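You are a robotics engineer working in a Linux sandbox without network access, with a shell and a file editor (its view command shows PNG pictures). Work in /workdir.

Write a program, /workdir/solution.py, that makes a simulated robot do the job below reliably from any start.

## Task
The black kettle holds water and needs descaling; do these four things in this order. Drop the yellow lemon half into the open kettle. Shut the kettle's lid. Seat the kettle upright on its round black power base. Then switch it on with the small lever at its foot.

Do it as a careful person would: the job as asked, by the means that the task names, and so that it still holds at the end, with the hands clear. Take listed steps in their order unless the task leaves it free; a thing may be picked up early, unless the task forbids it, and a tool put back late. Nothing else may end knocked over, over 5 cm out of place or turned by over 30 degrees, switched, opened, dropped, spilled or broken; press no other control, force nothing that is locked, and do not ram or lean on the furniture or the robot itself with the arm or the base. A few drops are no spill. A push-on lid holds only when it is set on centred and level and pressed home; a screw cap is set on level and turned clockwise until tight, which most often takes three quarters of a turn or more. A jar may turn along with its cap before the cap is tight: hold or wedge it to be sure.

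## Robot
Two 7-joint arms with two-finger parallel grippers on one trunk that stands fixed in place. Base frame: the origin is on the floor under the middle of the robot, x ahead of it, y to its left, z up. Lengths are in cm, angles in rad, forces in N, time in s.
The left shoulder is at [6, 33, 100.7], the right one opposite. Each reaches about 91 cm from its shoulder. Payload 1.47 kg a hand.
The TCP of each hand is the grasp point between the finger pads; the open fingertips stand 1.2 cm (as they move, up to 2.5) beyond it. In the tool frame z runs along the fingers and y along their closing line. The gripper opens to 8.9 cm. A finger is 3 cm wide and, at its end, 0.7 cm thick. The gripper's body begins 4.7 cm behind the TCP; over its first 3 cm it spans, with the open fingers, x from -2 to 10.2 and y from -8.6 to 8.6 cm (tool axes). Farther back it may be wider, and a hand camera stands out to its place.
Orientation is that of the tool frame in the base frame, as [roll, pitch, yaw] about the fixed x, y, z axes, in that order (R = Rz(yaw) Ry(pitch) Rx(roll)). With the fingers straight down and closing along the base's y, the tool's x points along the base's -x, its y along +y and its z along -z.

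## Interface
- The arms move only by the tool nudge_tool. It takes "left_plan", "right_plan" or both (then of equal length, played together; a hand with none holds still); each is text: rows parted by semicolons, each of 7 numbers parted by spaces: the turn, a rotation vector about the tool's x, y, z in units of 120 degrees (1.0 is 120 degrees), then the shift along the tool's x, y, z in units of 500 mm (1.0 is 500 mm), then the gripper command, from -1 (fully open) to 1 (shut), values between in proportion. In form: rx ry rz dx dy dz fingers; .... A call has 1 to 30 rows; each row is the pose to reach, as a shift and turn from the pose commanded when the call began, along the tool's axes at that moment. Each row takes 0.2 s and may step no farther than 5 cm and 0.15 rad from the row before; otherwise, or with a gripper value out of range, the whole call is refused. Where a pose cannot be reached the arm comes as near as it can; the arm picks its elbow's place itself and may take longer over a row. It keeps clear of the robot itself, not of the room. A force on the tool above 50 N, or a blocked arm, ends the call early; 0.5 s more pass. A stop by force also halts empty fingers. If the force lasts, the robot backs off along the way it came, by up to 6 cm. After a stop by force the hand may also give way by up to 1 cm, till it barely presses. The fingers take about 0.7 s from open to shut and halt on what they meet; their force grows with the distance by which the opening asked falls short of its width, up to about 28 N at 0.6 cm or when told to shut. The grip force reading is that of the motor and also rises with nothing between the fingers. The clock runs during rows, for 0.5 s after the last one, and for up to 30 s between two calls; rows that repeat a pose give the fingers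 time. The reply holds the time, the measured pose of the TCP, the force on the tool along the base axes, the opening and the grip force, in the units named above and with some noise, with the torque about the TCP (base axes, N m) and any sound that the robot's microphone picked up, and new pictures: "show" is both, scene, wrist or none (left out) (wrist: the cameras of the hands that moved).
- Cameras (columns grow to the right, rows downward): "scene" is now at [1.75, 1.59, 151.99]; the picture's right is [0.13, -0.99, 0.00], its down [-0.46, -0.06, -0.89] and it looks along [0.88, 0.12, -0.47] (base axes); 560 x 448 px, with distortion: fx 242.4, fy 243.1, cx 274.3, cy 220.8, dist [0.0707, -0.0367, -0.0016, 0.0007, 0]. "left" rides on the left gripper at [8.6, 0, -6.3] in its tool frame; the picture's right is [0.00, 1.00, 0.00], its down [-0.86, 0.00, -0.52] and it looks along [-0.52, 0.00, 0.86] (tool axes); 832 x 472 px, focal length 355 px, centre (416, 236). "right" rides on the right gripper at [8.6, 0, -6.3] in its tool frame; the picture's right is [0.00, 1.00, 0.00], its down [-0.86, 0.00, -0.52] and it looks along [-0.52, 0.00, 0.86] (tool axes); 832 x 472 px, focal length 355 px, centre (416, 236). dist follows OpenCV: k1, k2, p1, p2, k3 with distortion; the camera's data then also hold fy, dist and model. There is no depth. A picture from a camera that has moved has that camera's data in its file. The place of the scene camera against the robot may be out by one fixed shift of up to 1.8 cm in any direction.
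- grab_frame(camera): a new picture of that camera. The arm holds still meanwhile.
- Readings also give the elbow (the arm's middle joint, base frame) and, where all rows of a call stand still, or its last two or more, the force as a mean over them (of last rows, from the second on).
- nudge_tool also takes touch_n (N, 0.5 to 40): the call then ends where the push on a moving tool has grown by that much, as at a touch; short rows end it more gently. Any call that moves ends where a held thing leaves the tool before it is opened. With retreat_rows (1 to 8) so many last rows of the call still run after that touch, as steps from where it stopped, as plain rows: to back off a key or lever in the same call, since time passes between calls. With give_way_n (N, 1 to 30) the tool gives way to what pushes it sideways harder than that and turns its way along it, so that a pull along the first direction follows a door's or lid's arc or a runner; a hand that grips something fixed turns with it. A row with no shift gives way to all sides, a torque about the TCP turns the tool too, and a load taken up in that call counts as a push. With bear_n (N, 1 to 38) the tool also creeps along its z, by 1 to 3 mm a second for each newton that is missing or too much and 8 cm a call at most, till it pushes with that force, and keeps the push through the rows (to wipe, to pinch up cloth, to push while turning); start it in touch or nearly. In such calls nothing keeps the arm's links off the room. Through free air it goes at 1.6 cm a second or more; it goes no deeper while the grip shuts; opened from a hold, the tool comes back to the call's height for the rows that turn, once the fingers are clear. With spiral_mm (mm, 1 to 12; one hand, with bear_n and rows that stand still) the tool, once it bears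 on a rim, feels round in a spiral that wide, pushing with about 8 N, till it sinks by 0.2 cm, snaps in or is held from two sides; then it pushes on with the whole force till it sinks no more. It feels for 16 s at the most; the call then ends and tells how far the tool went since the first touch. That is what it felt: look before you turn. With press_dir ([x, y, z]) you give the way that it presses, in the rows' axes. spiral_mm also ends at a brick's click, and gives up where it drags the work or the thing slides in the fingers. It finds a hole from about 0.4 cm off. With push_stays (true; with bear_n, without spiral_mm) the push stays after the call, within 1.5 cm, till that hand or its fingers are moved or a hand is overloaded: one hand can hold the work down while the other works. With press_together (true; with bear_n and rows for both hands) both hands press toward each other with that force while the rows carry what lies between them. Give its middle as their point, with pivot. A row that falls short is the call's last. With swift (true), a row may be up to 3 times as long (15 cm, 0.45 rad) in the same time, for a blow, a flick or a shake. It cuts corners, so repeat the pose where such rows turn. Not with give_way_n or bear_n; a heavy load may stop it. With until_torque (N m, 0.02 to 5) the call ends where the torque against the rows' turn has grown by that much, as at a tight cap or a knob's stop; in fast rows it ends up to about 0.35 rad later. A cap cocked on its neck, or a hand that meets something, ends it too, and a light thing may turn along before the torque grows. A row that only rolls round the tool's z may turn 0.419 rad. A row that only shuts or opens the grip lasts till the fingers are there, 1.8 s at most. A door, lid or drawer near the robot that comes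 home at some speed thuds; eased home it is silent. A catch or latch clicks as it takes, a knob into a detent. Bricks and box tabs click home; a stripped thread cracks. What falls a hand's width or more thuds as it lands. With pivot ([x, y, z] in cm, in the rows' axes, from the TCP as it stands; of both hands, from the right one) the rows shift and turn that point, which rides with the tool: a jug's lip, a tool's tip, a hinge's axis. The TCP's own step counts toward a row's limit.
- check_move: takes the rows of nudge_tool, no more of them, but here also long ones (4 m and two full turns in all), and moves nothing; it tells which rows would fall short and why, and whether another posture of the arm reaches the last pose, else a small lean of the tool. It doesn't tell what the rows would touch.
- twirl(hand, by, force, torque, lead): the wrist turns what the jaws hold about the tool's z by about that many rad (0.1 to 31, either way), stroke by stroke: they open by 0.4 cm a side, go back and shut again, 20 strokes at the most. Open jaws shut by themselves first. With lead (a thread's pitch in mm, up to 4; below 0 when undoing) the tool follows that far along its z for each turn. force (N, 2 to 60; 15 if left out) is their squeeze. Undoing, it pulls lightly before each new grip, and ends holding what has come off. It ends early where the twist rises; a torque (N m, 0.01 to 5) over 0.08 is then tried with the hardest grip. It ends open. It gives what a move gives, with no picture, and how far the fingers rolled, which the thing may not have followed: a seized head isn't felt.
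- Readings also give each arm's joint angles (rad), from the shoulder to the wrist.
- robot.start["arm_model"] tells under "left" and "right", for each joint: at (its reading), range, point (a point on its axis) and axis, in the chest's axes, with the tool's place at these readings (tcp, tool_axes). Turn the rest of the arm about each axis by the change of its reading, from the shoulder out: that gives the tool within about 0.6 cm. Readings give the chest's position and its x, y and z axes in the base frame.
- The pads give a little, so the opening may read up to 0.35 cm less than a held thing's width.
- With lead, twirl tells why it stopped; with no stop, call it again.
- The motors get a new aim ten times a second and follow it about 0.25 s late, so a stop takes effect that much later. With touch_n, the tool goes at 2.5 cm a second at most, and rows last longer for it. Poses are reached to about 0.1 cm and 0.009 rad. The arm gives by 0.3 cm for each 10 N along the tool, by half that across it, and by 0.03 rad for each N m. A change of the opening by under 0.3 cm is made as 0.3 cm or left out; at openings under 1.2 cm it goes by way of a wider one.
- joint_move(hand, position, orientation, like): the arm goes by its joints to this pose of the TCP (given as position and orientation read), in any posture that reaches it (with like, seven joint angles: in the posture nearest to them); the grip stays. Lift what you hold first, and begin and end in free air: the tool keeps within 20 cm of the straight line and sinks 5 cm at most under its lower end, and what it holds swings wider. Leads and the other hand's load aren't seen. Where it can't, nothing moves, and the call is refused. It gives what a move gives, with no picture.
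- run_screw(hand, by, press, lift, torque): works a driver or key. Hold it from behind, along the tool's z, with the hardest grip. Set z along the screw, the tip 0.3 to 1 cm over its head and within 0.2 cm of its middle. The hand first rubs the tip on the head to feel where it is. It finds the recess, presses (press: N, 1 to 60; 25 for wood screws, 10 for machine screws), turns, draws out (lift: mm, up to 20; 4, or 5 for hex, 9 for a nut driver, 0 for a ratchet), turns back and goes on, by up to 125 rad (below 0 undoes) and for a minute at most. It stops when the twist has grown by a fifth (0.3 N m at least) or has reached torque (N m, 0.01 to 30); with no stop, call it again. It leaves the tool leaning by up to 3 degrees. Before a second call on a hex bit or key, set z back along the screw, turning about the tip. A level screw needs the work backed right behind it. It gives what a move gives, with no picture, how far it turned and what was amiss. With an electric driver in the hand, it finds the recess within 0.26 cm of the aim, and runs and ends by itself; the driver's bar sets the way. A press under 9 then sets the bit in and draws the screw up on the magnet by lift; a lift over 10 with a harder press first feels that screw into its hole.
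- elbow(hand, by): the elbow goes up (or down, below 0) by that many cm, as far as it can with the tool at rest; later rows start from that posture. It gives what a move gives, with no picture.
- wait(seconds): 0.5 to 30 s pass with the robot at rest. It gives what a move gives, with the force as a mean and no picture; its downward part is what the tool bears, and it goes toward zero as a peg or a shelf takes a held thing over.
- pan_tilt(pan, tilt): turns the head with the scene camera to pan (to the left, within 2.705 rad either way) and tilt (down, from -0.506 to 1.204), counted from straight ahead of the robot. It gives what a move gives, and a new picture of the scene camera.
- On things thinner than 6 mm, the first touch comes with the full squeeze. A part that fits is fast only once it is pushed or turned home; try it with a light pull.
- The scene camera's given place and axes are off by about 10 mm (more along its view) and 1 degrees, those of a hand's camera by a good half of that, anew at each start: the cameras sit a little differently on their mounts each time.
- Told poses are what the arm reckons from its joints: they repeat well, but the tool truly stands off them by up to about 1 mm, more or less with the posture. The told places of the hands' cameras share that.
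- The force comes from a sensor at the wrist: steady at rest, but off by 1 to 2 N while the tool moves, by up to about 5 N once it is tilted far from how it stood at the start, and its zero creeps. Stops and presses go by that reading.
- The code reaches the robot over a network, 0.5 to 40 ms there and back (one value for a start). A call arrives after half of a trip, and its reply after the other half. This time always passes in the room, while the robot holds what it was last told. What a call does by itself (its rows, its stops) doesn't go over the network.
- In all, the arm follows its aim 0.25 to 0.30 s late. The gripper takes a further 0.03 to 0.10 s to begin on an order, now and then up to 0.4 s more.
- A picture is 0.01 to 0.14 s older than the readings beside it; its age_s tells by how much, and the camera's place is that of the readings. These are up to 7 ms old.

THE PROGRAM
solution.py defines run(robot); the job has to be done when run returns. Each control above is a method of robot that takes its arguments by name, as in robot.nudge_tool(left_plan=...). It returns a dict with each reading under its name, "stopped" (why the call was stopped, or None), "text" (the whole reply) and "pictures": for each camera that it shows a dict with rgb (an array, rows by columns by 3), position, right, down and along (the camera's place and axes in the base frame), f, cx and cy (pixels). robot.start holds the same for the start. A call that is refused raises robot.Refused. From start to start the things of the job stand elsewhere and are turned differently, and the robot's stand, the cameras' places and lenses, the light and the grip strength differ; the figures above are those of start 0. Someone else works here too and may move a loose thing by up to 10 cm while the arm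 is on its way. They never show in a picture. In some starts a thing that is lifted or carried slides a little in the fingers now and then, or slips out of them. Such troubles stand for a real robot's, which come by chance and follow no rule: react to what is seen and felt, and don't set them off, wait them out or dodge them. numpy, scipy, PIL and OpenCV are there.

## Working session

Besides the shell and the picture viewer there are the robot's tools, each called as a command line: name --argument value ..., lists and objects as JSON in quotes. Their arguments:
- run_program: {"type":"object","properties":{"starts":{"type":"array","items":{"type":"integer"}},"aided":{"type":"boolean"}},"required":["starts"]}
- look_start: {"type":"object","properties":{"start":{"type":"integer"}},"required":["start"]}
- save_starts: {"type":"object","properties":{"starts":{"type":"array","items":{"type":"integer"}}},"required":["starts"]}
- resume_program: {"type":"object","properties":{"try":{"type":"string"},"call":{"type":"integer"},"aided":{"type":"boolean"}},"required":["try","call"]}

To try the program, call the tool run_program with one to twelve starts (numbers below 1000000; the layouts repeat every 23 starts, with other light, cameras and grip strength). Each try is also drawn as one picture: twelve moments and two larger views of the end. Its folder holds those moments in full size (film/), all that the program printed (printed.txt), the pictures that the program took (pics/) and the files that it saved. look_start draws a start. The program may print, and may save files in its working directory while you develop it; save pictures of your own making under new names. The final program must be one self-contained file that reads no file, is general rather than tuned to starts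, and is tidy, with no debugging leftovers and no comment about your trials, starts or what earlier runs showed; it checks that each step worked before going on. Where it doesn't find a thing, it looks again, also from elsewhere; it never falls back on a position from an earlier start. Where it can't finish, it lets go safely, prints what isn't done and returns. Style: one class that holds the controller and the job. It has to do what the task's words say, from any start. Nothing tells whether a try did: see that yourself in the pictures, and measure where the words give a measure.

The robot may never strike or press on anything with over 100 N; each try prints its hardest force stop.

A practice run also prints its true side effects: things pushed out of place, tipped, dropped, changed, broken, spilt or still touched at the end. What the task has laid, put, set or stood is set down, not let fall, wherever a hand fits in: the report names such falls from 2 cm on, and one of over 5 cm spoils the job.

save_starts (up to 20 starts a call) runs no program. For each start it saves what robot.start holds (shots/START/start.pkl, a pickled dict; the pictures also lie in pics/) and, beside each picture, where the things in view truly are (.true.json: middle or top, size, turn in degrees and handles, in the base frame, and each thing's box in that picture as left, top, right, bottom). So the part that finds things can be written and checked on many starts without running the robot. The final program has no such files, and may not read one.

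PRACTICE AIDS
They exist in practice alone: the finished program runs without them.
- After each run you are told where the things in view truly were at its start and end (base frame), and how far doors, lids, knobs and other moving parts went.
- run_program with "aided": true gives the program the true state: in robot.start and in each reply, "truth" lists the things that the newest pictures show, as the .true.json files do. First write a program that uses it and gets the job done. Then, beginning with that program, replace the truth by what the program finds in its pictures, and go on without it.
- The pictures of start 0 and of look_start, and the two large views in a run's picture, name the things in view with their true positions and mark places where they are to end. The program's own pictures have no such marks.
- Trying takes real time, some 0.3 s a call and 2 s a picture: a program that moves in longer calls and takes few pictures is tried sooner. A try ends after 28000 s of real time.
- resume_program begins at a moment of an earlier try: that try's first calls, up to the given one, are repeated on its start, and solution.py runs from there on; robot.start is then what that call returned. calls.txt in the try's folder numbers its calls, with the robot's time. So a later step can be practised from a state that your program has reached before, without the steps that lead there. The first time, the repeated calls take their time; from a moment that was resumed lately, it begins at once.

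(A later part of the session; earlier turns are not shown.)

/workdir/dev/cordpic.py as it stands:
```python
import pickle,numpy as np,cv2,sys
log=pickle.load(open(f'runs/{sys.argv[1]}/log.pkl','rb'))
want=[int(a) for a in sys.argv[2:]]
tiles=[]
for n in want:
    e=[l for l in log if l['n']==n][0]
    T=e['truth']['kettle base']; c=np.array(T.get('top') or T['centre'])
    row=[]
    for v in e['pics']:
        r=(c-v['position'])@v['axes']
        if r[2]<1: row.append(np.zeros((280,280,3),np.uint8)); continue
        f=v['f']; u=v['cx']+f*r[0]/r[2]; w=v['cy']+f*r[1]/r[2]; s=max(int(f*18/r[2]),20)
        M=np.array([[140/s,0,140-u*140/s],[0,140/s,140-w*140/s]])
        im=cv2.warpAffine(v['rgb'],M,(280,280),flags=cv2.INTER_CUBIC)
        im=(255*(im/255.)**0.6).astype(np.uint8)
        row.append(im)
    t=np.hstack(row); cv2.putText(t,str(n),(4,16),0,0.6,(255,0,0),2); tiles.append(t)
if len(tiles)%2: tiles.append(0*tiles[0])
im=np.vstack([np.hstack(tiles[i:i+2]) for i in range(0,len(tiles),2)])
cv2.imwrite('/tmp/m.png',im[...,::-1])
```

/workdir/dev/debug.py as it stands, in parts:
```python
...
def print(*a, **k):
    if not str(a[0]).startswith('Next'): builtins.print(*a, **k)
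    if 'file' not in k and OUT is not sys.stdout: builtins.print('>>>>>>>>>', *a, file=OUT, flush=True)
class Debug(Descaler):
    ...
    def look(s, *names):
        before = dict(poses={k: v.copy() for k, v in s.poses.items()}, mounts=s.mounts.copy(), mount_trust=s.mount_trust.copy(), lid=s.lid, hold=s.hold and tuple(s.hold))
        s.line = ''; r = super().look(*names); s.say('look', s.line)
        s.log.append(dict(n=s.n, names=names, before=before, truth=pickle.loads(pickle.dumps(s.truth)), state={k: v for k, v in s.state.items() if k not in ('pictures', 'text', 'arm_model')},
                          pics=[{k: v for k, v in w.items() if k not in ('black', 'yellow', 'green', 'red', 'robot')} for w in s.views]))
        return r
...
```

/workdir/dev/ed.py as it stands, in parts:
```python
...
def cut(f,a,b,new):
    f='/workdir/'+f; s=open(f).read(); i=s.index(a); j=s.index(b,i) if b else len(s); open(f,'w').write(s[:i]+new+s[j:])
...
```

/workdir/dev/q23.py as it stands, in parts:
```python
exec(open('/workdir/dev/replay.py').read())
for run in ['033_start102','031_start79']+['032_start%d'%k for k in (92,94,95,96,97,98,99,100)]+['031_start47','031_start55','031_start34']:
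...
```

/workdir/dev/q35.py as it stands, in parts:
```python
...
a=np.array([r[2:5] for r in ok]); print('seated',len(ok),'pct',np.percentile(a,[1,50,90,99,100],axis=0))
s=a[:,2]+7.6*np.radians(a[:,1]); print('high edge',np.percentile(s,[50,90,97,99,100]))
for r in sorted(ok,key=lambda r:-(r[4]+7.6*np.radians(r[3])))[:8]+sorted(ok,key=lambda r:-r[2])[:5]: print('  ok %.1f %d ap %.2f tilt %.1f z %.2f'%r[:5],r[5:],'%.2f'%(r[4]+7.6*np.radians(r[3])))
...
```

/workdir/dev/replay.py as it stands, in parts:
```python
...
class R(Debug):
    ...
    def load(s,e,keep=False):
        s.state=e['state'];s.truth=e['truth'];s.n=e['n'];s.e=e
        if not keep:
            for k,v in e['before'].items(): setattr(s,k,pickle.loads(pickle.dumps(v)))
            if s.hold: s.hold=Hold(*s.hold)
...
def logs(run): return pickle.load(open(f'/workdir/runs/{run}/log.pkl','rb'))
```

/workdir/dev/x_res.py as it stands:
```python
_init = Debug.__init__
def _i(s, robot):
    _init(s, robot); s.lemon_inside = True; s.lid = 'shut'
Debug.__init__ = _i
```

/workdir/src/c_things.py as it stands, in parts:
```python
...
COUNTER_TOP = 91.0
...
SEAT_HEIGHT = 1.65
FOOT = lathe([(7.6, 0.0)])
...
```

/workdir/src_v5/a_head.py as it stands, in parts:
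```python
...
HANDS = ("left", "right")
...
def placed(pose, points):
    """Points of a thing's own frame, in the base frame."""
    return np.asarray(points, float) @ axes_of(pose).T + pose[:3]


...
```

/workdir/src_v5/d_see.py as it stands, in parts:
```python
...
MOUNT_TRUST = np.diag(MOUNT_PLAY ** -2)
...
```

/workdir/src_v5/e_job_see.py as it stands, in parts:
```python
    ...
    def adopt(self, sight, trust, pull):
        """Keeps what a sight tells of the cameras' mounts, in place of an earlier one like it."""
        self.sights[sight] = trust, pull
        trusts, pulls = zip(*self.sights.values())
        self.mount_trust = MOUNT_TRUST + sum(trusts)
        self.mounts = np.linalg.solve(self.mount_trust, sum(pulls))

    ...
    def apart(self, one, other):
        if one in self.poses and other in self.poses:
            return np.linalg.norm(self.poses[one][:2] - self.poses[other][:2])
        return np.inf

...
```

resume_program --try "046_start263" --call 194 --aided true

```text
start 263: the program ran to its end; ended at 422 s after 139 calls; force stops 0; side effects: none; picture: runs/048_start263/film.png
truly, at the start (base frame, cm): lemon half middle [93.7, 21.4, 93.0], turned -3.0 degrees; kettle middle [64.5, 8.5, 100.8], turned -137.0 degrees; kettle lid middle [63.0, 7.0, 116.6], turned to 81.8 degrees (shut 0.0, open 82.0); kettle base top [90.2, -20.8, 92.7], turned 60.0 degrees; kettle switch middle [56.2, 13.9, 93.2], turned to 0.0 degrees (shut 0.0, open 14.0)
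truly, at the end (base frame, cm): kettle middle [88.4, -23.1, 102.4], turned -122.0 degrees; kettle lid middle [90.0, -20.8, 112.5], turned to -0.0 degrees (shut 0.0, open 82.0); kettle switch middle [79.1, -20.1, 93.9], turned to 14.0 degrees (shut 0.0, open 14.0)
truly, parts that move: kettle lid turns from 0 (shut) to 82 (open) degrees: 81.8 at the start, -0 to 81.8 on the way, -0 at the end; kettle switch turns from 0 (shut) to 14 (open) degrees: 0 at the start, 0 to 14 on the way, 14 at the end; top sink unit drawer slides from 0 (shut) to 475 (open) mm: 0 at the start, 0 to 0 on the way, 0 at the end; second sink unit drawer slides from 0 (shut) to 475 (open) mm: 0 at the start, 0 to 0 on the way, 0 at the end
Done.
```

```bash
cd /workdir; cut -c1-170 runs/048_start263/trace.txt | head -120; python3 dev/cordpic.py 048_start263 $(awk '/look/{print $1}' runs/048_start263/trace.txt | sed -n '6,15p')
```

```text
  4   258 look  K52/51MISS B59/22[ 90.29 -20.66  91.    -0.  ] C49[37.39 -1.54 91.   -0.79] K42/50MISS B59/60[ 90.37 -20.59  91.     0.04] C50/50[37.36 -1.84 91.   -0.79]
 13   276 look  K36/73(0.7 -1.1 z-0.9 y-2 t4.3/4) B88[ 90.33 -20.71  91.     0.02] K83(-0.1 -0.9 z-0.4 y-0 t4.7/4) B88[ 90.18 -20.81  91.     0.02]
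 13   276 lid 0.02
>>>>>>>>> Next: seat the kettle on its base.
 13   276 == approach seat_route(0.0,) right 3.8 [0.91 0.34 0.93 0.48 0.62 0.97]
 26   298 look  K85(-0.2 -0.9 z-0.1 y-0 t4.5/4) B83(0.1 -0.2)
 30   300 look  K78(-0.0 -1.0 z-0.2 y-1 t4.3/4) B83(0.1 -0.3)
 33   308 grip 0.0 4.47 [-0.7, -2.5, -0.3] [-0.92, 0.39, 0.06]
 39   313 look  K73(0.5 0.0 z0.1 y-2 t2.6/5) BMISS
 44   316 look  K82(0.3 -0.2 z0.1 y-1 t1.2/2) BMISS
 49   325 look  K75(0.2 -0.4 z0.1 y-1 t0.4/1) BMISS
 54   329 look  K80(0.2 -0.3 z0.1 y-2 t0.1/1) BMISS
 58   333 look  K77(0.1 -0.2 z0.0 y-2 t1.3/2) BMISS
 63   339 look  K75(0.1 -0.3 z0.1 y-2 t1.8/2) BMISS
 68   342 look  K75(0.1 -0.3 z0.1 y-1 t0.5/1) BMISS
 74   349 look  K72(0.4 0.1 z0.3 y1 t3.7/5) BMISS
 79   353 look  K74(0.7 -0.1 z0.2 y1 t4.8/5) BMISS
 84   357 look  K68(0.2 0.4 z0.3 y3 t4.0/5) BMISS
 89   360 look  K78(-0.0 -0.2 z0.1 y-0 t0.6/1) BMISS
 91   365 STOP stopped in row 11 (right hand): the force on the tool changed by as much as was asked; the [-0.1, 0.1, -0.4] [-1.0, 1.4, -7.7]
 97   370 look  K78(0.2 -0.4 z0.0 y-0 t0.4/0) B83(0.3 -0.4)
 98   371 STOP stopped in row 3 (right hand): the force on the tool changed by as much as was asked; the  [0.1, 0.0, -0.4] [-3.7, -0.8, 0.7]
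113   390 look  K84(0.2 -0.5 z0.0 y-1 t1.0/0) B85(0.2 -0.2)
113   390 lid 0.02
>>>>>>>>> Next: switch the kettle on.
113   390 == approach lever_route right 0.4 [0.67 0.2  0.74 0.17 0.67 0.59]
120   399 look  K83(0.1 -0.2 z0.1 y-1 t0.6/0) B85(0.1 -0.2)
124   403 look  K81(-0.1 -0.1 z0.1 y-0 t0.9/0) B83(0.0 -0.1)
125   408 heard: click
130   411 look  K80(-0.0 -0.2 z0.0 y-1 t0.5/0) B82(0.1 -0.2)
130   411 lamp 158
139   422 look  K83(0.1 -0.4 z-0.0 y-1 t0.8/0) B82(0.2 -0.2)
139   422 lid 0.02
>>>>>>>>> Done.
139   422 end cpu 34
```

View /tmp/m.png

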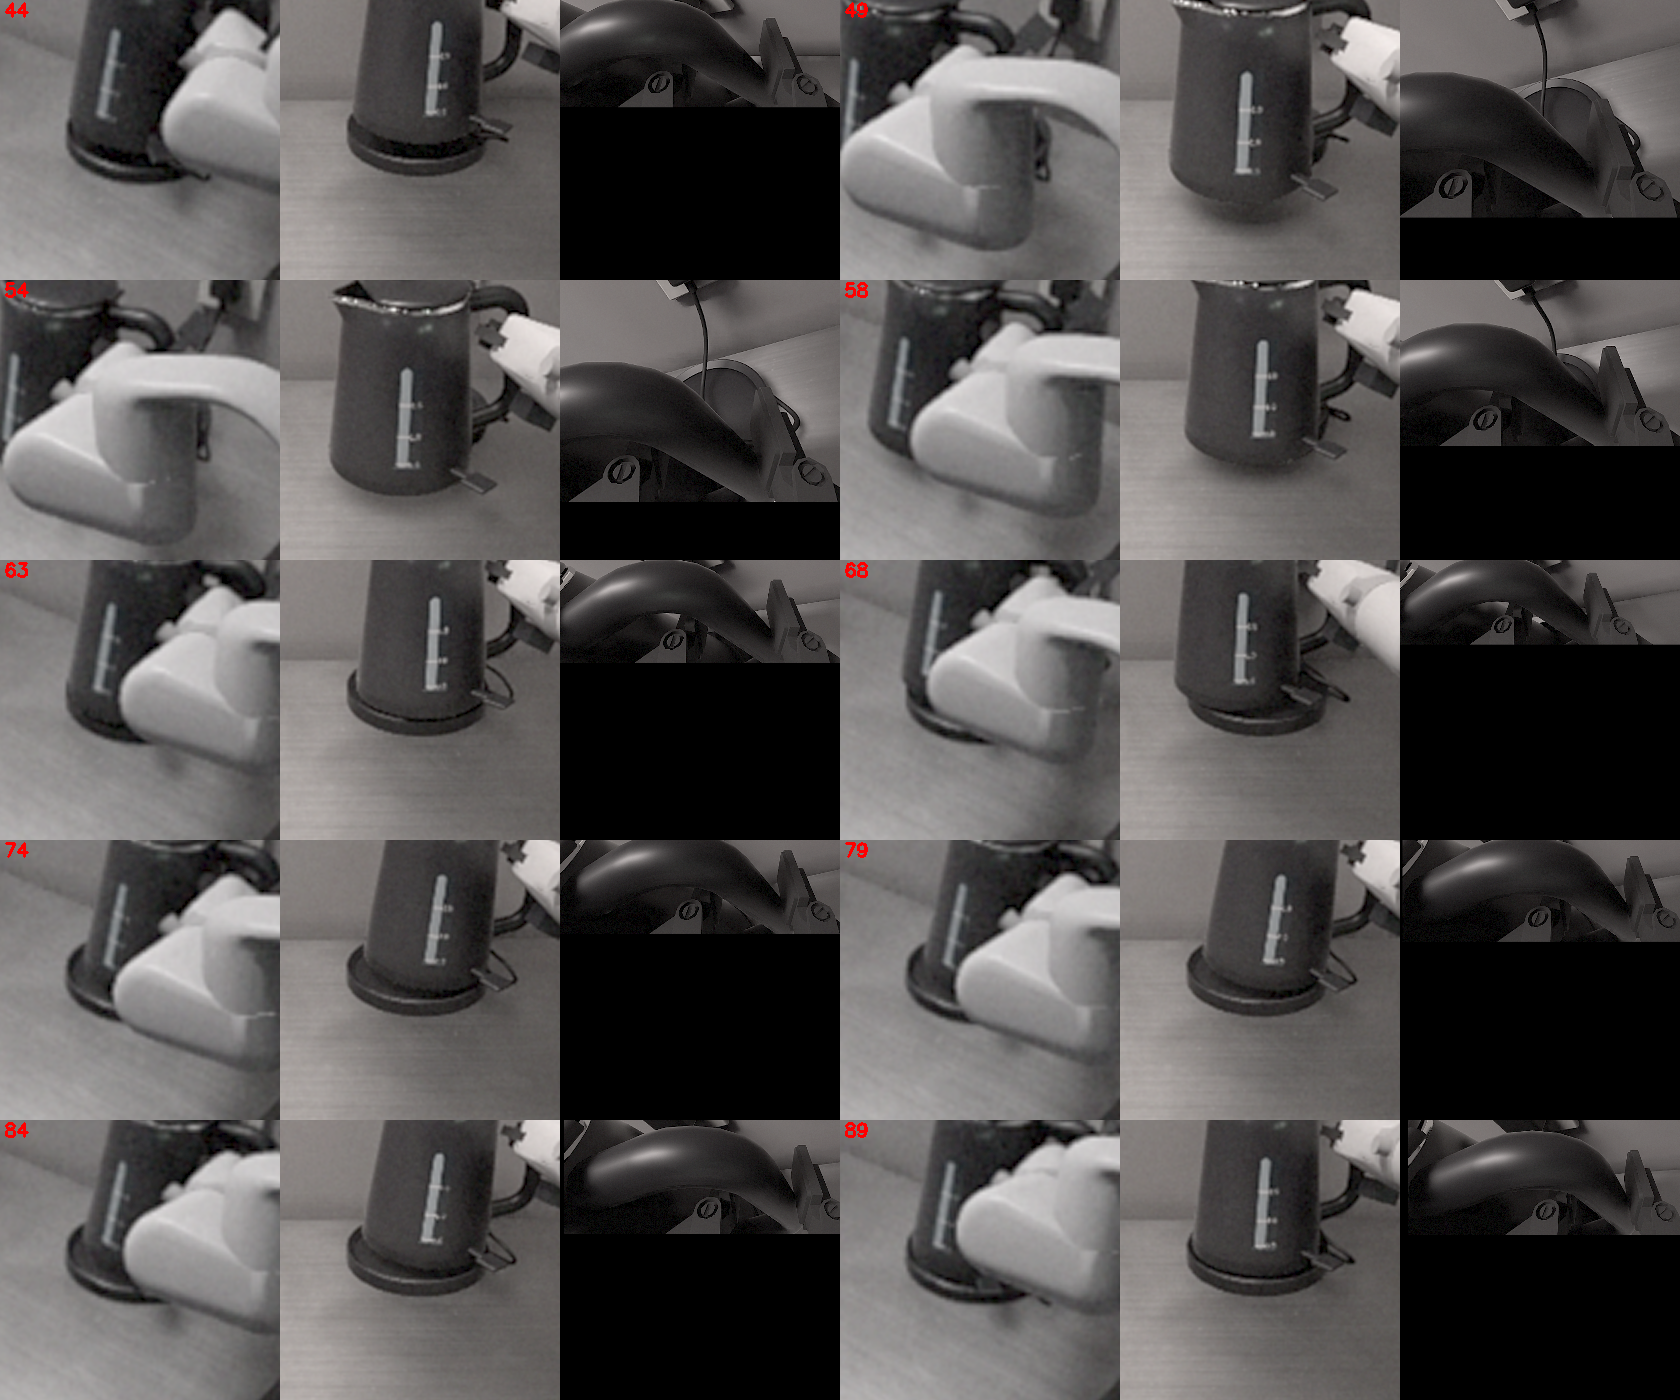

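resume_program --try "046_start263" --call 417 --aided true

```text
start 263: the program ran to its end; ended at 553 s after 30 calls; force stops 0; side effects: none; picture: runs/049_start263/film.png
truly, at the start (base frame, cm): lemon half middle [93.7, 21.4, 93.0], turned -3.0 degrees; kettle middle [64.5, 8.5, 100.8], turned -137.0 degrees; kettle lid middle [63.0, 7.0, 116.6], turned to 81.8 degrees (shut 0.0, open 82.0); kettle base top [90.2, -20.8, 92.7], turned 60.0 degrees; kettle switch middle [56.2, 13.9, 93.2], turned to 0.0 degrees (shut 0.0, open 14.0)
truly, at the end (base frame, cm): kettle middle [89.0, -23.2, 102.8], turned -106.0 degrees; kettle lid middle [89.6, -20.0, 112.8], turned to -0.0 degrees (shut 0.0, open 82.0); kettle switch middle [79.3, -23.2, 94.1], turned to 14.0 degrees (shut 0.0, open 14.0)
truly, parts that move: kettle lid turns from 0 (shut) to 82 (open) degrees: 81.8 at the start, -0 to 81.8 on the way, -0 at the end; kettle switch turns from 0 (shut) to 14 (open) degrees: 0 at the start, 0 to 14 on the way, 14 at the end; top sink unit drawer slides from 0 (shut) to 475 (open) mm: 0 at the start, 0 to 0 on the way, 0 at the end; second sink unit drawer slides from 0 (shut) to 475 (open) mm: 0 at the start, 0 to 0 on the way, 0 at the end
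Done.
```

```bash
cd /workdir; cut -c1-220 runs/049_start263/trace.txt; grep -n "def seated" -A5 src/g_job_steps.py; cat src/d_see.py
```

```text
  4   522 look  K38/73(1.0 -0.1 z-2.1 y0 t0.0/3) B66/24[ 88.6  -20.33  91.    -0.  ] C49[36.44 -1.   91.   -0.8 ] K79(0.5 -0.5 z-1.9 y-0 t2.4/3) B86[ 90.45 -20.88  91.     0.05] C53/53[37.24 -1.48 91.   -0.79]
  4   522 lid 0.01
>>>>>>>>> Next: switch the kettle on.
  4   522 == approach lever_route right 0.5 [0.7  0.18 0.26 0.22 0.53 0.54]
 11   534 look  K79(1.2 -0.8 z-1.1 y-1 t3.2/3) B83(0.2 0.1)
 15   537 look  K79(0.7 -0.6 z-0.9 y-1 t2.7/3) B75(-0.0 -0.2)
 17   542 heard: click
 17   542 STOP stopped in row 18 (right hand): the force on the tool changed by as much as was asked; the [0.0, -0.2, -0.2] [-0.8, 1.0, 1.5]
 22   546 look  K80(0.7 -0.7 z-0.7 y-0 t2.9/3) B79(0.2 0.1)
 22   546 lamp 158
 30   553 look  K82(0.6 -0.5 z-0.6 y-0 t2.5/3) B82(0.0 0.2)
 30   553 lid 0.03
>>>>>>>>> Done.
 30   553 end cpu 8
233:    def seated(self):
234-        """Whether the kettle is over its base with all of its foot down in the dish."""
235-        return (self.apart("kettle", "base") < 1.5
236-                and placed(self.poses["kettle"], FOOT)[:, 2].max() < COUNTER_TOP + SEAT_HEIGHT + 0.42)
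237-
238-    def seat_kettle(self):
# The cameras sit a little off their told poses; these offsets are estimated along with the things.
CAMERAS = ("scene", "left", "right")
MOUNT_PLAY = np.r_[[0.8, 0.8, 1.5] + [0.011] * 3, ([0.4, 0.4, 0.9] + [0.007] * 3) * 2]
MOUNT_TRUST = np.diag(MOUNT_PLAY ** -2)
# How far a pose may stray from its guess in a fit.
STANDING = np.diag([4, 4, 0.03, 0.3, 0.001, 0.001])
ADRIFT = np.diag([4, 4, 2, 0.3, 0.1, 0.1])
TUMBLED = np.diag([4, 4, 0.3, 0.001, 0.4, 0.4])
# The outline of an open finger's tip as its own camera sees it, in the tool's frame.
FINGERTIP = np.array([(1.46, 5.17, -0.3), (1.46, 5.17, 1.16), (1.46, 4.6, 1.16),
                      (1.2, 4.43, 1.16), (-1.46, 4.43, 1.16), (-1.46, 4.43, -1.8)])
Fit = namedtuple("Fit", "pose support trust pull")


def prepared(picture):
    """A picture with one channel for each colour; a thing is higher in its own than around it."""
    red, green, blue = cv2.split(cv2.GaussianBlur(picture["rgb"].astype(np.float32), (0, 0), 0.9))
    total = red + green + blue + 45
    view = dict(picture, axes=np.c_[picture["right"], picture["down"], picture["along"]])
    view["black"] = -np.log(total)
    yellow = np.minimum(red, green) - blue - np.abs(red - green) / 2
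    view["yellow"] = 3 * np.maximum(yellow, 0) / total
    view["pale yellow"] = 0.7 * np.tanh(view["yellow"] / 0.3)
    view["green"] = 5 * np.maximum(green - np.maximum(red, blue), 0) / total
    view["red"] = 2 * np.maximum(red - 1.3 * np.maximum(green, blue), 0) / total
    return view


def project(view, mount, points):
    """Pixels of base-frame points, for a camera that is off its told pose by mount."""
    seen = ((points - view["position"]) @ view["axes"] - mount[:3]) @ rot(mount[3:])
    depth = np.maximum(seen[..., 2], 1.0)
    x, y = seen[..., 0] / depth, seen[..., 1] / depth
    if "dist" in view:
        k1, k2, p1, p2, k3 = view["dist"][:5]
        r = np.minimum(x * x + y * y, 2.2)
        radial = 1 + r * (k1 + r * (k2 + r * k3))
        x, y = (x * radial + 2 * p1 * x * y + p2 * (r + 2 * x * x),
                y * radial + 2 * p2 * x * y + p1 * (r + 2 * y * y))
    return np.stack([view["cx"] + view["f"] * x, view["cy"] + view.get("fy", view["f"]) * y], -1)


def sample(image, pixels, outside=0.0):
    return ndimage.map_coordinates(image, [pixels[..., 1], pixels[..., 0]], order=1, cval=outside)


def paint(mask, pixels, value=1.0):
    hull = cv2.convexHull(np.round(np.clip(pixels, -5000, 5000)).astype(np.int32))
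    cv2.fillConvexPoly(mask, hull, value)


def pixels_per_cm(view, point):
    return view["f"] / max((point - view["position"]) @ view["axes"][:, 2], 5.0)


def outline(view, mount, pose, parts, hidden):
    """Visible points on the outline of convex parts, in their own frame, with outward normals."""
    covered = hidden.copy()
    spacing = np.clip(0.6 * pixels_per_cm(view, pose[:3]), 3.0, 5.0)
    points, pixels, normals = [], [], []
    for part in parts:
        flat = np.clip(project(view, mount, placed(pose, part)), -5000, 5000)
        paint(covered, flat)
        ring = cv2.convexHull(flat.astype(np.float32), returnPoints=False)[:, 0]
        ring = np.r_[ring, ring[0]]
        sides = np.diff(flat[ring], axis=0)
        ends = np.cumsum(np.linalg.norm(sides, axis=1) + 1e-9)
        places = np.arange(0, ends[-1], spacing)
        side = np.searchsorted(ends, places)
        share = ((ends[side] - places) / (np.linalg.norm(sides[side], axis=1) + 1e-9))[:, None]
        points.append(part[ring[side]] * share + part[ring[side + 1]] * (1 - share))
        pixels.append(flat[ring[side]] * share + flat[ring[side + 1]] * (1 - share))
        normals.append(unit(sides[side, ::-1] * [1, -1]))
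    points, pixels, normals = np.vstack(points), np.vstack(pixels), np.vstack(normals)
    visible = (sample(covered, pixels + 2.5 * normals, 1.0) + sample(hidden, pixels, 1.0)) == 0
    return points[visible], normals[visible]


def edge(image, pixels, normals):
    """How steeply the image falls along the normals, where it does not change across them."""
    across = normals[..., ::-1] * [1, -1]
    fall = sample(image, pixels - normals) - sample(image, pixels + normals)
    skew = sample(image, pixels - across) - sample(image, pixels + across)
    fall = fall * fall ** 2 / (fall ** 2 + 4 * skew ** 2 + 1e-9)
    return np.maximum(fall, -0.5 * fall)


def sureness(fall):
    return fall ** 2 / (fall ** 2 + 0.07 ** 2)


def nearest_edges(image, pixels, normals, reach):
    """Offset along each normal to its best edge within reach (pixels), and how sure that is."""
    steps = np.linspace(-reach, reach, int(4 * reach) + 1)
    fall = edge(image, pixels[:, None] + steps[:, None] * normals[:, None], normals[:, None])
    middle = fall[:, 1:-1]
    peaks = (middle >= fall[:, :-2]) & (middle >= fall[:, 2:])
    score = peaks * np.sqrt(middle) * np.exp(-(steps[1:-1] / reach) ** 2)
    best = score.argmax(1) + 1
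    before, peak, after = (fall[np.arange(len(best)), best + k] for k in (-1, 0, 1))
    nudge = np.clip((after - before) / (4 * peak - 2 * before - 2 * after + 1e-9), -0.5, 0.5)
    return steps[best] + nudge * (steps[1] - steps[0]), sureness(peak) * (score.max(1) > 0)


def best_shift(image, pixels, normals, reach):
    """The shift in the picture, within reach (pixels), that lays most of an outline on edges."""
    thin = slice(None, None, 1 + len(pixels) // 90)
    steps = np.linspace(-reach, reach, 2 * min(int(reach / 1.4) + 1, 18) + 1)
    shifts = np.stack(np.meshgrid(steps, steps), -1).reshape(-1, 1, 2)
    score = sureness(edge(image, pixels[thin] + shifts, normals[thin])).mean(1)
    score *= 1 - 0.15 * (shifts[:, 0] ** 2).sum(1) / reach ** 2
    return shifts[score.argmax(), 0], score.max()


def camera_offset(view, point, axes):
    """How sure a hand's camera is of its open fingertips, and the shift of it that suits them."""
    corners = np.stack([FINGERTIP, FINGERTIP[::-1] * [1, -1, 1]])
    counts = np.array([[7, 4, 0, 10, 8], [8, 10, 0, 4, 7]])
    own = np.vstack([np.linspace(a, b, 2 * count + 1)[1::2] for finger, row in zip(corners, counts)
                     for a, b, count in zip(finger, finger[1:], row)])
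    sides = np.repeat(np.diff(corners, axis=1).reshape(-1, 3), counts.ravel(), 0)
    found = []
    for depth in np.linspace(-2.2, 2.2, 23):
        pixels, beside = (project(view, np.r_[0, 0, depth, 0, 0, 0], point + each @ axes.T)
                          for each in (own, own + 0.01 * sides))
        normals = unit(beside - pixels)[:, ::-1] * [-1, 1]
        shift, score = best_shift(view["black"], pixels, normals, 38)
        distance = (point - view["position"]) @ view["axes"][:, 2] - depth
        found.append((score, *-shift * distance / view["f"], depth))
    return max(found)[0], np.array(max(found)[1:])


def pinched(lever):
    """How far a held thing may stray: it swings about the fingers, and slides mainly downward."""
    swings = np.eye(3)[[2, 0, 1]]
    play = np.diag([0.25, 0.25, 0.8, 0.05, 0.05, 0.05])
    play[:3, 3:] = 0.05 * np.cross(swings, lever).T
    return play


def on_rind(place, heading):
    """The pose of a lemon half that has rolled over and lies with its cut face aslant."""
    along, across, _ = rot_z(heading).T
    return np.r_[place[:3] - along + 3.3 * UP, 0, 2.34 * across[:2]]


def propped(place, base):
    """The pose of a kettle that has come down on the rim of its base, or leans on it."""
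    away = unit(place[:3] - base[:3])
    lean = 0.2 * (np.linalg.norm(place[:2] - base[:2]) > 11)
    return np.r_[place[:3] + 2 * UP - 10 * lean * away, 0, lean * np.cross(UP, away)[:2]]


def aloft(place):
    return place[..., 2] > COUNTER_TOP + 0.5


def leeway(pose):
    if np.hypot(*pose[4:]) > 1:
        return TUMBLED
    return ADRIFT if aloft(pose) else STANDING


def differ(name, pose, other):
    """Whether two poses of a thing are farther apart than pictures err."""
    turned = name == "kettle" and abs(wrap(pose[3] - other[3])) > 0.15
    return turned or np.linalg.norm(pose[:2] - other[:2]) > 2.5


def slopes(function, values, step=1e-3):
    here = function(values)
    return np.stack([(function(values + d) - here) / step for d in step * np.eye(len(values))], -1)
```

```bash
cd /workdir; sed -i 's/s=a\[:,2\]+7.6/s=np.abs(a[:,2])+7.6/' dev/q35.py; python3 dev/q35.py 037 038 039 041 042 043 044 045 046 048 | sed -n 1,7p; python3 - <<'E'
exec(open('/workdir/dev/ed.py').read())
cut(G,'        return (self.apart("kettle", "base") < 1.5','\n    def seat_kettle','''        heights = placed(self.poses["kettle"], FOOT)[:, 2] - COUNTER_TOP - SEAT_HEIGHT
        return self.apart("kettle", "base") < 1.5 and np.abs(heights).max() < 0.45
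''')
E
cat > dev/mkres2.py <<'E'
# usage: mkres2.py run n -> writes dev/x_res.py that restores what the program knew after look n
exec(open('/workdir/dev/replay.py').read())
L=logs(sys.argv[1]); i=[x['n'] for x in L].index(int(sys.argv[2])); b=L[i+1]['before']
open('/workdir/dev/x_res.py','w').write('''
_init = Debug.__init__
def _i(s, robot):
    _init(s, robot); s.lid = %r; s.lemon_inside = s.lid == 'shut'
    s.poses = {k: np.array(v) for k, v in %r.items()}
    T, m = np.array(%r), np.array(%r)
    s.adopt('old', T - MOUNT_TRUST, T @ m); s.fingers_seen = {h: 1 for h in HANDS}
Debug.__init__ = _i
''' % (b['lid'], {k: v.tolist() for k, v in b['poses'].items()}, b['mount_trust'].tolist(), b['mounts'].tolist()))
E
python3 dev/mkres2.py 046_start263 420 && dev/mk.sh dev/debug.py dev/x_res.py; grep -n "def seated" -A5 src/g_job_steps.py
```

```text
1651 solution.py
233:    def seated(self):
234-        """Whether the kettle is over its base with all of its foot down in the dish."""
235-        heights = placed(self.poses["kettle"], FOOT)[:, 2] - COUNTER_TOP - SEAT_HEIGHT
236-        return self.apart("kettle", "base") < 1.5 and np.abs(heights).max() < 0.45
237-
238-    def seat_kettle(self):Traceback (most recent call last):
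  File "/workdir/dev/q35.py", line 17, in <module>
    K=t+[float(m[1]),float(m[2]),float(m[3])]; B=np.array(b['top'][:2])+[float(mb[1]),float(mb[2])]; tilt=float(m[4])
                                                          ~^^^^^^^
KeyError: 'top'
```

```bash
cd /workdir; python3 dev/q35.py 037 038 039 041 042 043 044 045 046 | sed -n 1,7p
```

```text
seated 91 pct [[ 0.04  0.07 -0.15]
 [ 0.3   0.6  -0.04]
 [ 0.5   1.1   0.05]
 [ 0.76  1.52  0.07]
 [ 0.8   1.73  0.08]]
high edge [0.12 0.2  0.26 0.3  0.31]
  ok 102.4 0 ap 0.80 tilt 1.5 z 0.05 ('045_start274', 226) 0.25
```

resume_program --try "046_start263" --call 417 --aided true

```text
start 263: the program did not end by itself; ended at 2599 s after 1757 calls; force stops 0; side effects: none; picture: runs/050_start263/film.png
truly, at the start (base frame, cm): lemon half middle [93.7, 21.4, 93.0], turned -3.0 degrees; kettle middle [64.5, 8.5, 100.8], turned -137.0 degrees; kettle lid middle [63.0, 7.0, 116.6], turned to 81.8 degrees (shut 0.0, open 82.0); kettle base top [90.2, -20.8, 92.7], turned 60.0 degrees; kettle switch middle [56.2, 13.9, 93.2], turned to 0.0 degrees (shut 0.0, open 14.0)
truly, at the end (base frame, cm): kettle middle [88.3, -22.8, 102.8], turned -126.0 degrees; kettle lid middle [90.0, -20.1, 112.8], turned to -0.0 degrees (shut 0.0, open 82.0); kettle switch middle [79.1, -19.4, 95.1], turned to 0.0 degrees (shut 0.0, open 14.0)
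truly, parts that move: kettle lid turns from 0 (shut) to 82 (open) degrees: 81.8 at the start, -0 to 81.8 on the way, -0 at the end; kettle switch turns from 0 (shut) to 14 (open) degrees: 0 at the start, 0 to 0 on the way, 0 at the end; top sink unit drawer slides from 0 (shut) to 475 (open) mm: 0 at the start, 0 to 0 on the way, 0 at the end
Setback: stopped in row 18 (right hand): the force on the tool changed by as much as was asked; the commanded pose now lies on the row's line, as far along as the tool got.
Not done: seat the kettle on its base; switch the kettle on
```

```bash
cd /workdir; grep -v "look\|lid 0\|Next" runs/050_start263/trace.txt | cut -c1-150 | head -90; tail -5 runs/050_start263/trace.txt | cut -c1-200; tail -3 runs/050_start263/calls.txt; cat runs/050_start263/printed.txt; ls -la --time-style=full-iso runs/050_start263 runs/049_start263 | head -30; uptime; nproc
```

```text
  4   522 == approach seat_route(0.0,) right 4.5 [0.95 0.12 0.39 0.45 0.47 0.77]
 23   549 grip 0.0 4.61 [-0.6, -2.6, -0.2] [-1.06, 0.26, 0.04]
 70   602 STOP stopped in row 10 (right hand): the force on the tool changed by as much as was asked; the [0.0, -0.1, -0.2] [-1.5, -1.1, -6.1]
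 77   616 STOP stopped in row 7 (right hand): the force on the tool changed by as much as was asked; the  [0.0, -0.3, -0.2] [1.3, 2.5, -0.1]
 93   636 == approach seat_route(1.1,) right 3.6 [0.71 0.01 0.41 0.49 0.63 0.99]
112   662 grip 0.0 4.73 [-0.2, -1.2, -0.3] [-0.94, 0.48, -0.09]
170   738 STOP stopped in row 6 (right hand): the force on the tool changed by as much as was asked; the  [-0.1, 0.1, -0.2] [-2.3, -0.2, -5.0]
191   770 == approach seat_route(-1.1,) right 7.1 [0.84 0.22 0.34 0.51 0.88 0.39]
209   796 grip 0.0 4.67 [-0.3, -1.6, -0.2] [-1.04, 0.55, -0.08]
217   807 STOP stopped in row 8 (right hand): the force on the tool changed by as much as was asked; the  [-0.1, -0.1, 0.0] [-0.3, 0.7, -12.3]
267   848 STOP stopped in row 8 (right hand): the force on the tool changed by as much as was asked; the  [-0.1, 0.1, 0.3] [-2.0, 0.7, -8.4]
291   883 == approach seat_route(0.0,) right 3.6 [0.58 0.74 0.06 0.44 0.54 1.  ]
308   908 grip 0.0 4.64 [-1.5, -1.4, -0.6] [-0.89, 0.47, 0.0]
333   935 STOP stopped in row 4 (right hand): the force on the tool changed by as much as was asked; the  [-0.1, -0.1, 0.6] [0.2, 0.9, -9.7]
354   952 STOP stopped in row 8 (right hand): the force on the tool changed by as much as was asked; the  [0.0, -0.1, 0.6] [-1.1, 1.7, -8.5]
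361   960 STOP stopped in row 7 (right hand): the force on the tool changed by as much as was asked; the  [0.0, -0.2, 0.6] [0.4, 0.4, -1.0]
374   976 == approach seat_route(1.1,) right 3.4 [0.61 0.15 0.59 0.51 0.41 0.94]
392  1000 grip 0.0 4.67 [0.1, -0.5, -0.3] [-0.9, 0.63, -0.16]
435  1068 STOP stopped in row 7 (right hand): the force on the tool changed by as much as was asked; the  [-0.4, -0.2, 0.9] [-1.4, 1.9, -9.2]
458  1102 == approach seat_route(-1.1,) right 5.8 [0.58 0.34 0.89 0.51 0.95 0.84]
476  1126 grip 0.0 4.55 [-1.6, -1.3, -0.4] [-0.84, 0.62, -0.28]
516  1164 STOP stopped in row 9 (right hand): the force on the tool changed by as much as was asked; the  [-0.5, -0.1, 0.8] [-0.2, 0.1, -8.9]
538  1191 == approach seat_route(0.0,) right 3.5 [1.   0.67 0.82 0.47 0.5  1.  ]
555  1215 grip 0.0 4.67 [-1.3, -1.7, -0.6] [-0.96, 0.78, -0.11]
594  1253 STOP stopped in row 6 (right hand): the force on the tool changed by as much as was asked; the  [-0.3, 0.3, 1.2] [0.0, 0.1, -9.1]
616  1279 == approach seat_route(1.1,) right 3.2 [0.8  0.2  0.37 0.49 0.6  1.  ]
634  1304 grip 0.0 4.76 [-0.5, -0.6, -0.6] [-0.87, 0.65, -0.27]
679  1345 STOP stopped in row 8 (right hand): the force on the tool changed by as much as was asked; the  [0.0, 0.3, 1.1] [-0.3, -0.1, -8.1]
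702  1372 == approach seat_route(-1.1,) right 6.2 [0.91 0.45 0.54 0.5  0.99 0.57]
720  1397 grip 0.0 4.67 [-0.6, -1.4, -1.0] [-0.99, 0.58, -0.17]
756  1430 STOP stopped in row 10 (right hand): the force on the tool changed by as much as was asked; the [0.0, 0.3, 1.0] [-0.5, 0.1, -9.1]
778  1457 == approach seat_route(0.0,) right 3.3 [0.96 0.2  0.46 0.49 0.58 0.98]
796  1482 grip 0.0 4.76 [0.6, -0.8, -3.0] [-1.07, 0.53, -0.15]
821  1508 STOP stopped in row 2 (right hand): the force on the tool changed by as much as was asked; the  [0.0, 0.1, 0.9] [1.4, 2.4, -12.9]
841  1523 STOP stopped in row 7 (right hand): the force on the tool changed by as much as was asked; the  [0.1, 0.1, 0.9] [-0.8, 0.7, -10.0]
865  1550 == approach seat_route(1.1,) right 3.2 [0.72 0.32 0.12 0.49 0.43 0.99]
883  1576 grip 0.0 4.73 [0.1, -1.2, -1.2] [-1.05, 0.53, -0.17]
923  1616 STOP stopped in row 9 (right hand): the force on the tool changed by as much as was asked; the  [0.4, 0.3, 0.8] [-0.4, 1.0, -10.9]
947  1645 == approach seat_route(-1.1,) right 5.4 [0.71 0.3  0.04 0.52 1.   0.87]
964  1669 grip 0.0 4.81 [0.2, -0.3, -1.0] [-0.98, 0.59, -0.22]
1004  1707 STOP stopped in row 8 (right hand): the force on the tool changed by as much as was asked; the  [0.1, 0.4, 0.9] [0.3, -0.1, -9.4]
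1027  1737 == approach seat_route(0.0,) right 3.5 [0.69 0.19 0.81 0.47 0.39 0.99]
1045  1762 grip 0.0 4.76 [-0.1, 0.0, -1.0] [-0.99, 0.47, -0.21]
1083  1800 STOP stopped in row 9 (right hand): the force on the tool changed by as much as was asked; the  [-0.1, 0.0, 0.7] [0.3, 1.0, -9.3]
1106  1827 == approach seat_route(1.1,) right 3.9 [0.71 0.53 0.58 0.51 0.62 0.84]
1124  1852 grip 0.0 4.81 [-0.6, -0.2, -1.2] [-0.94, 0.6, -0.3]
1162  1888 STOP stopped in row 9 (right hand): the force on the tool changed by as much as was asked; the  [0.2, 0.1, 0.7] [0.4, 0.5, -10.9]
1169  1899 STOP stopped in row 8 (right hand): the force on the tool changed by as much as was asked; the  [0.2, -0.1, 0.7] [1.1, 1.5, -0.7]
1184  1918 == approach seat_route(-1.1,) right 6.9 [0.91 0.57 0.13 0.52 1.   0.34]
1202  1942 grip 0.0 4.61 [-0.5, -1.2, -1.0] [-1.03, 0.59, -0.19]
1214  1953 STOP stopped in row 3 (right hand): the force on the tool changed by as much as was asked; the  [0.2, -0.2, 0.4] [1.2, 1.0, -15.6]
1250  1984 STOP stopped in row 9 (right hand): the force on the tool changed by as much as was asked; the  [0.3, -0.1, 0.6] [-0.2, 0.3, -10.9]
1274  2012 == approach seat_route(0.0,) right 3.4 [0.78 0.6  0.53 0.47 0.36 1.  ]
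1292  2036 grip 0.0 4.64 [0.0, -1.5, -1.1] [-1.07, 0.47, -0.19]
1332  2076 STOP stopped in row 8 (right hand): the force on the tool changed by as much as was asked; the  [0.6, -0.2, 0.4] [0.2, -0.2, -10.0]
1354  2101 == approach seat_route(1.1,) right 3.8 [0.66 0.19 0.07 0.5  0.15 0.99]
1372  2125 grip 0.0 4.73 [0.1, -1.0, -0.8] [-0.94, 0.61, -0.14]
1414  2177 STOP stopped in row 18 (right hand): the force on the tool changed by as much as was asked; the [0.3, -0.2, -0.1] [-2.0, -1.6, -4.8]
1421  2189 STOP stopped in row 5 (right hand): the force on the tool changed by as much as was asked; the  [0.5, -0.4, 0.1] [-4.0, 0.8, -9.4]
1425  2194 STOP stopped in row 4 (right hand): the force on the tool changed by as much as was asked; the  [0.4, -0.3, 0.2] [-2.8, 1.6, -8.8]
1429  2200 STOP stopped in row 4 (right hand): the force on the tool changed by as much as was asked; the  [0.5, -0.6, 0.2] [-2.8, 2.0, -10.5]
1433  2209 STOP stopped in row 3 (right hand): the force on the tool changed by as much as was asked; the  [0.4, -0.5, 0.0] [-3.2, 2.1, -10.7]
1437  2217 STOP stopped in row 3 (right hand): the force on the tool changed by as much as was asked; the  [0.3, -0.7, 0.4] [-3.0, 1.7, -10.5]
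1441  2223 STOP stopped in row 4 (right hand): the force on the tool changed by as much as was asked; the  [0.5, -0.6, 0.3] [-2.3, 2.8, -9.9]
1445  2231 STOP stopped in row 4 (right hand): the force on the tool changed by as much as was asked; the  [0.6, -0.4, 0.2] [-0.8, 2.2, -10.4]
1449  2236 STOP stopped in row 5 (right hand): the force on the tool changed by as much as was asked; the  [0.6, -0.6, 0.1] [-0.5, -0.7, -5.9]
1460  2255 STOP stopped in row 3 (right hand): the force on the tool changed by as much as was asked; the  [0.6, -0.4, 0.0] [0.8, 1.5, -15.1]
1465  2264 STOP stopped in row 3 (right hand): the force on the tool changed by as much as was asked; the  [0.5, -0.6, 0.3] [0.1, 1.5, -15.7]
1470  2271 STOP stopped in row 3 (right hand): the force on the tool changed by as much as was asked; the  [0.4, -0.5, 0.0] [0.3, 1.1, -15.9]
1474  2277 STOP stopped in row 3 (right hand): the force on the tool changed by as much as was asked; the  [0.5, -0.6, -0.1] [0.4, 1.9, -16.0]
1479  2284 STOP stopped in row 3 (right hand): the force on the tool changed by as much as was asked; the  [0.7, -0.6, -0.1] [-0.2, 1.7, -12.8]
1483  2290 STOP stopped in row 6 (right hand): the force on the tool changed by as much as was asked; the  [0.5, -0.5, -0.2] [-1.2, 0.5, -7.1]
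>>>>>>>>> Setback: stopped in row 18 (right hand): the force on the tool changed by as much as was asked; the commanded pose now lies on the row's lin
1506  2328 == approach seat_route(-1.1,) right 7.3 [1.   0.31 0.07 0.47 0.94 0.5 ]
1522  2348 grip 0.0 4.55 [-1.7, -1.3, -1.4] [-1.02, -0.04, -0.09]
1543  2370 STOP stopped in row 2 (right hand): the force on the tool changed by as much as was asked; the  [0.3, -0.6, -0.3] [0.2, 0.1, -11.5]
1569  2393 STOP stopped in row 6 (right hand): the force on the tool changed by as much as was asked; the  [0.4, -0.6, -0.3] [-0.9, 0.9, -9.5]
1590  2416 == approach seat_route(0.0,) right 3.3 [0.57 0.38 0.59 0.44 0.43 0.99]
1608  2440 grip 0.0 4.67 [-2.0, -1.7, -1.4] [-1.06, 0.22, -0.1]
1620  2451 STOP stopped in row 6 (right hand): the force on the tool changed by as much as was asked; the  [0.7, -0.5, 0.3] [0.1, 0.1, -9.5]
1657  2484 STOP stopped in row 8 (right hand): the force on the tool changed by as much as was asked; the  [0.4, -0.4, 0.1] [-0.6, -1.0, -7.5]
1681  2512 == approach seat_route(1.1,) right 3.6 [0.61 0.76 0.67 0.49 0.51 0.97]
1699  2534 grip 0.0 4.81 [-0.4, -1.2, -1.0] [-0.96, 0.6, -0.04]
1739  2575 STOP stopped in row 8 (right hand): the force on the tool changed by as much as was asked; the  [0.4, -0.5, 0.4] [-0.2, -1.4, -10.6]
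>>>>>>>>> Not done: seat the kettle on its base; switch the kettle on
1757  2599 end cpu 365
1737  2571 look  K79(0.2 -0.3 z-0.0 y-1 t0.3/1) BMISS
1739  2575 STOP stopped in row 8 (right hand): the force on the tool changed by as much as was asked; the  [0.4, -0.5, 0.4] [-0.2, -1.4, -10.6]
1746  2580 look  K74(0.0 -0.3 z-0.0 y-0 t1.5/2) B82(0.3 -0.2)
>>>>>>>>> Not done: seat the kettle on its base; switch the kettle on
1757  2599 end cpu 365
2172 2595.3 s joint_move
2173 2596.8 s joint_move
2174 2599.0 s joint_move
Setback: stopped in row 18 (right hand): the force on the tool changed by as much as was asked; the commanded pose now lies on the row's line, as far along as the tool got.
Not done: seat the kettle on its base; switch the kettle on
runs/049_start263:
total 36636
drwxr-xr-x   4 agent agent     4096 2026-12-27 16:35:01.661207505 +0000 .
drwxr-xr-x 198 agent agent     4096 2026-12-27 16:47:43.473173293 +0000 ..
-rw-r--r--   1 agent agent    61467 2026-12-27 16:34:28.694594860 +0000 calls.pkl
-rw-r--r--   1 agent agent    10072 1970-01-01 00:00:00.000000000 +0000 calls.txt
drwxr-xr-x   2 agent agent     4096 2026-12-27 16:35:01.645207506 +0000 film
-rw-r--r--   1 agent agent  1012910 1970-01-01 00:00:00.000000000 +0000 film.png
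-rw-r--r--   1 agent agent 36312500 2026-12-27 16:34:28.693208986 +0000 log.pkl
drwxr-xr-x   2 agent agent     4096 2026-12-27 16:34:27.987244464 +0000 pics
-rw-r--r--   1 agent agent        6 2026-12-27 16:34:28.669208987 +0000 printed.txt
-rw-r--r--   1 agent agent    80711 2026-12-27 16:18:39.769251601 +0000 solution.py
-rw-r--r--   1 agent agent      823 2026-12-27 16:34:28.669208987 +0000 trace.txt

runs/050_start263:
total 1629956
drwxr-xr-x   4 agent agent       4096 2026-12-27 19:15:10.892775965 +0000 .
drwxr-xr-x 198 agent agent       4096 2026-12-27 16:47:43.473173293 +0000 ..
-rw-r--r--   1 agent agent      52298 1970-01-01 00:00:00.000000000 +0000 calls.txt
drwxr-xr-x   2 agent agent       4096 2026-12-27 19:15:10.696775974 +0000 film
-rw-r--r--   1 agent agent    1010210 1970-01-01 00:00:00.000000000 +0000 film.png
-rw-r--r--   1 agent agent 1667789485 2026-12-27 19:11:33.684785720 +0000 log.pkl
drwxr-xr-x   2 agent agent      69632 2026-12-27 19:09:41.257231946 +0000 pics
-rw-r--r--   1 agent agent        233 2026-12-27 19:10:02.420789818 +0000 printed.txt
-rw-r--r--   1 agent agent      88196 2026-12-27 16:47:43.480849217 +0000 solution.py
-rw-r--r--   1 agent agent      25132 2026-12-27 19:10:02.420789818 +0000 trace.txt
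 19:17:28 up 19:17,  0 users,  load average: 0.01, 0.48, 0.36
2
```

```bash
cd /workdir; rm runs/050_start263/log.pkl; cat > /tmp/c.py <<'E'
import json,glob,numpy as np,cv2,sys,re
d=sys.argv[1]; c=np.array([90.2,-20.8,92.7])
fs=sorted(glob.glob(d+'/pics/*_right.json'),key=lambda f:int(re.findall(r'(\d+)_right',f)[0]))
fs=[f for f in fs if 'true' not in f]
print(json.load(open(fs[0])))
tiles=[]
for f in fs:
    v=json.load(open(f)); ax=np.c_[v['right'],v['down'],v['along']]; r=(c-v['position'])@ax
    p=np.array(v['position'])
    if not (18<np.linalg.norm(p[:2]-c[:2])<40 and np.linalg.norm(p-c)<45): continue
    tiles.append((f,np.linalg.norm(p[:2]-c[:2]),p[2]))
print(len(tiles)); print([(re.findall(r'(\d+)_right',t[0])[0],round(t[1]),round(t[2])) for t in tiles][:60])
E
python3 /tmp/c.py runs/050_start263; ls runs/050_start263/film; sed -n 4,22p runs/050_start263/trace.txt | cut -c1-120
```

```text
{'position': [39.82, -41.59, 138.86], 'right': [0.7548, -0.656, -0.0065], 'down': [-0.3804, -0.4296, -0.8189], 'along': [0.5345, 0.6205, -0.5739], 'f': 355.2, 'cx': 416.0, 'cy': 236.0, 'age_s': 0.099}
100
[('480', 24, 121), ('484', 21, 113), ('526', 21, 114), ('569', 24, 120), ('573', 21, 113), ('586', 29, 115), ('591', 29, 113), ('596', 23, 114), ('602', 23, 113), ('619', 20, 113), ('625', 20, 113), ('666', 24, 122), ('670', 21, 114), ('715', 18, 114), ('724', 20, 114), ('765', 22, 125), ('769', 20, 116), ('777', 18, 116), ('782', 19, 116), ('787', 19, 115), ('811', 20, 116), ('849', 24, 121), ('853', 21, 114), ('867', 28, 115), ('872', 28, 114), ('878', 22, 114), ('893', 20, 113), ('933', 24, 121), ('937', 21, 113), ('974', 20, 114), ('1013', 23, 124), ('1017', 20, 116), ('1030', 18, 116), ('1035', 18, 114), ('1052', 20, 115), ('1091', 24, 122), ('1095', 21, 114), ('1105',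 18, 115), ('1110', 19, 116), ('1114', 29, 115), ('1118', 30, 114), ('1123', 23, 114), ('1137', 21, 114), ('1150', 18, 113), ('1177', 24, 123), ('1181', 21, 115), ('1190', 18, 115), ('1215', 20, 114), ('1253', 24, 121), ('1257', 21, 114), ('1266', 18, 115), ('1270', 19, 115), ('1275', 19, 114), ('1298', 20, 115), ('1340', 24, 122), ('1344', 20, 114), ('1358', 28, 115), ('1362', 28, 114), ('1366', 22, 114), ('1380', 20, 114)]
00_520s.png
01_2062s.png
02_2168s.png
03_2284s.png
04_2365s.png
05_2431s.png
06_2451s.png
07_2479s.png
08_2512s.png
09_2556s.png
10_2569s.png
11_2599s.png
  4   522 == approach seat_route(0.0,) right 4.5 [0.95 0.12 0.39 0.45 0.47 0.77]
 16   540 look  K78(0.3 -0.5 z-0.1 y-0 t2.8/3) B85(0.2 -0.2)
 20   542 look  K75(0.2 -0.5 z-0.1 y-1 t2.7/3) B84(0.2 -0.1)
 23   549 grip 0.0 4.61 [-0.6, -2.6, -0.2] [-1.06, 0.26, 0.04]
 30   556 look  K74(0.2 -0.4 z-0.0 y-2 t2.3/2) BMISS
 35   559 look  K73(0.1 -0.1 z0.1 y-1 t0.2/1) BMISS
 39   567 look  K72(0.2 -0.2 z0.1 y-1 t0.4/1) BMISS
 43   569 look  K78(0.2 -0.2 z0.0 y-1 t0.1/1) BMISS
 47   573 look  K75(0.2 -0.3 z0.1 y-1 t0.3/1) BMISS
 51   576 look  K76(0.2 -0.2 z0.1 y-1 t1.0/2) BMISS
 56   580 look  K76(0.0 -0.2 z0.1 y-2 t0.7/1) BMISS
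 62   586 look  K46/40MISS BMISS
 68   598 look  K62(0.6 -0.4 z-0.3 y-2 t1.4/5) BMISS
 70   602 STOP stopped in row 10 (right hand): the force on the tool changed by as much as was asked; the [0.0, -0.1, -0
 76   606 look  K67/47(1.3 -1.5 z-0.4 y-2 t1.2/3) B79(0.3 -0.2)
 77   616 STOP stopped in row 7 (right hand): the force on the tool changed by as much as was asked; the  [0.0, -0.3, -0
 93   636 look  K84(0.4 -0.6 z0.0 y-1 t3.3/2) B83(0.2 -0.2)
 93   636 lid 0.02
>>>>>>>>> Next: seat the kettle on its base.
```

```bash
cd /workdir; python3 - <<'E'
import json,numpy as np,cv2
d='runs/050_start263/pics/'; c=np.array([90.2,-20.8,92.7]); tiles=[]
for n in (586,591,867,872,1114,1118,1358,1362):
    v=json.load(open(d+f'{n}_right.json')); im=cv2.imread(d+f'{n}_right.png'); ax=np.c_[v['right'],v['down'],v['along']]; r=(c-v['position'])@ax
    f=v['f']; u=v['cx']+f*r[0]/r[2]; w=v['cy']+f*r[1]/r[2]; s=int(f*16/r[2])
    im=cv2.warpAffine(im,np.array([[190/s,0,190-u*190/s],[0,190/s,190-w*190/s]]),(380,380),flags=cv2.INTER_CUBIC)
    im=(255*(im/255.)**0.5).astype(np.uint8); cv2.putText(im,str(n),(4,16),0,0.6,(0,0,255),2); tiles.append(im)
cv2.imwrite('/tmp/m.png',np.vstack([np.hstack(tiles[:4]),np.hstack(tiles[4:])]))
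E
```

```text
(no output)
```

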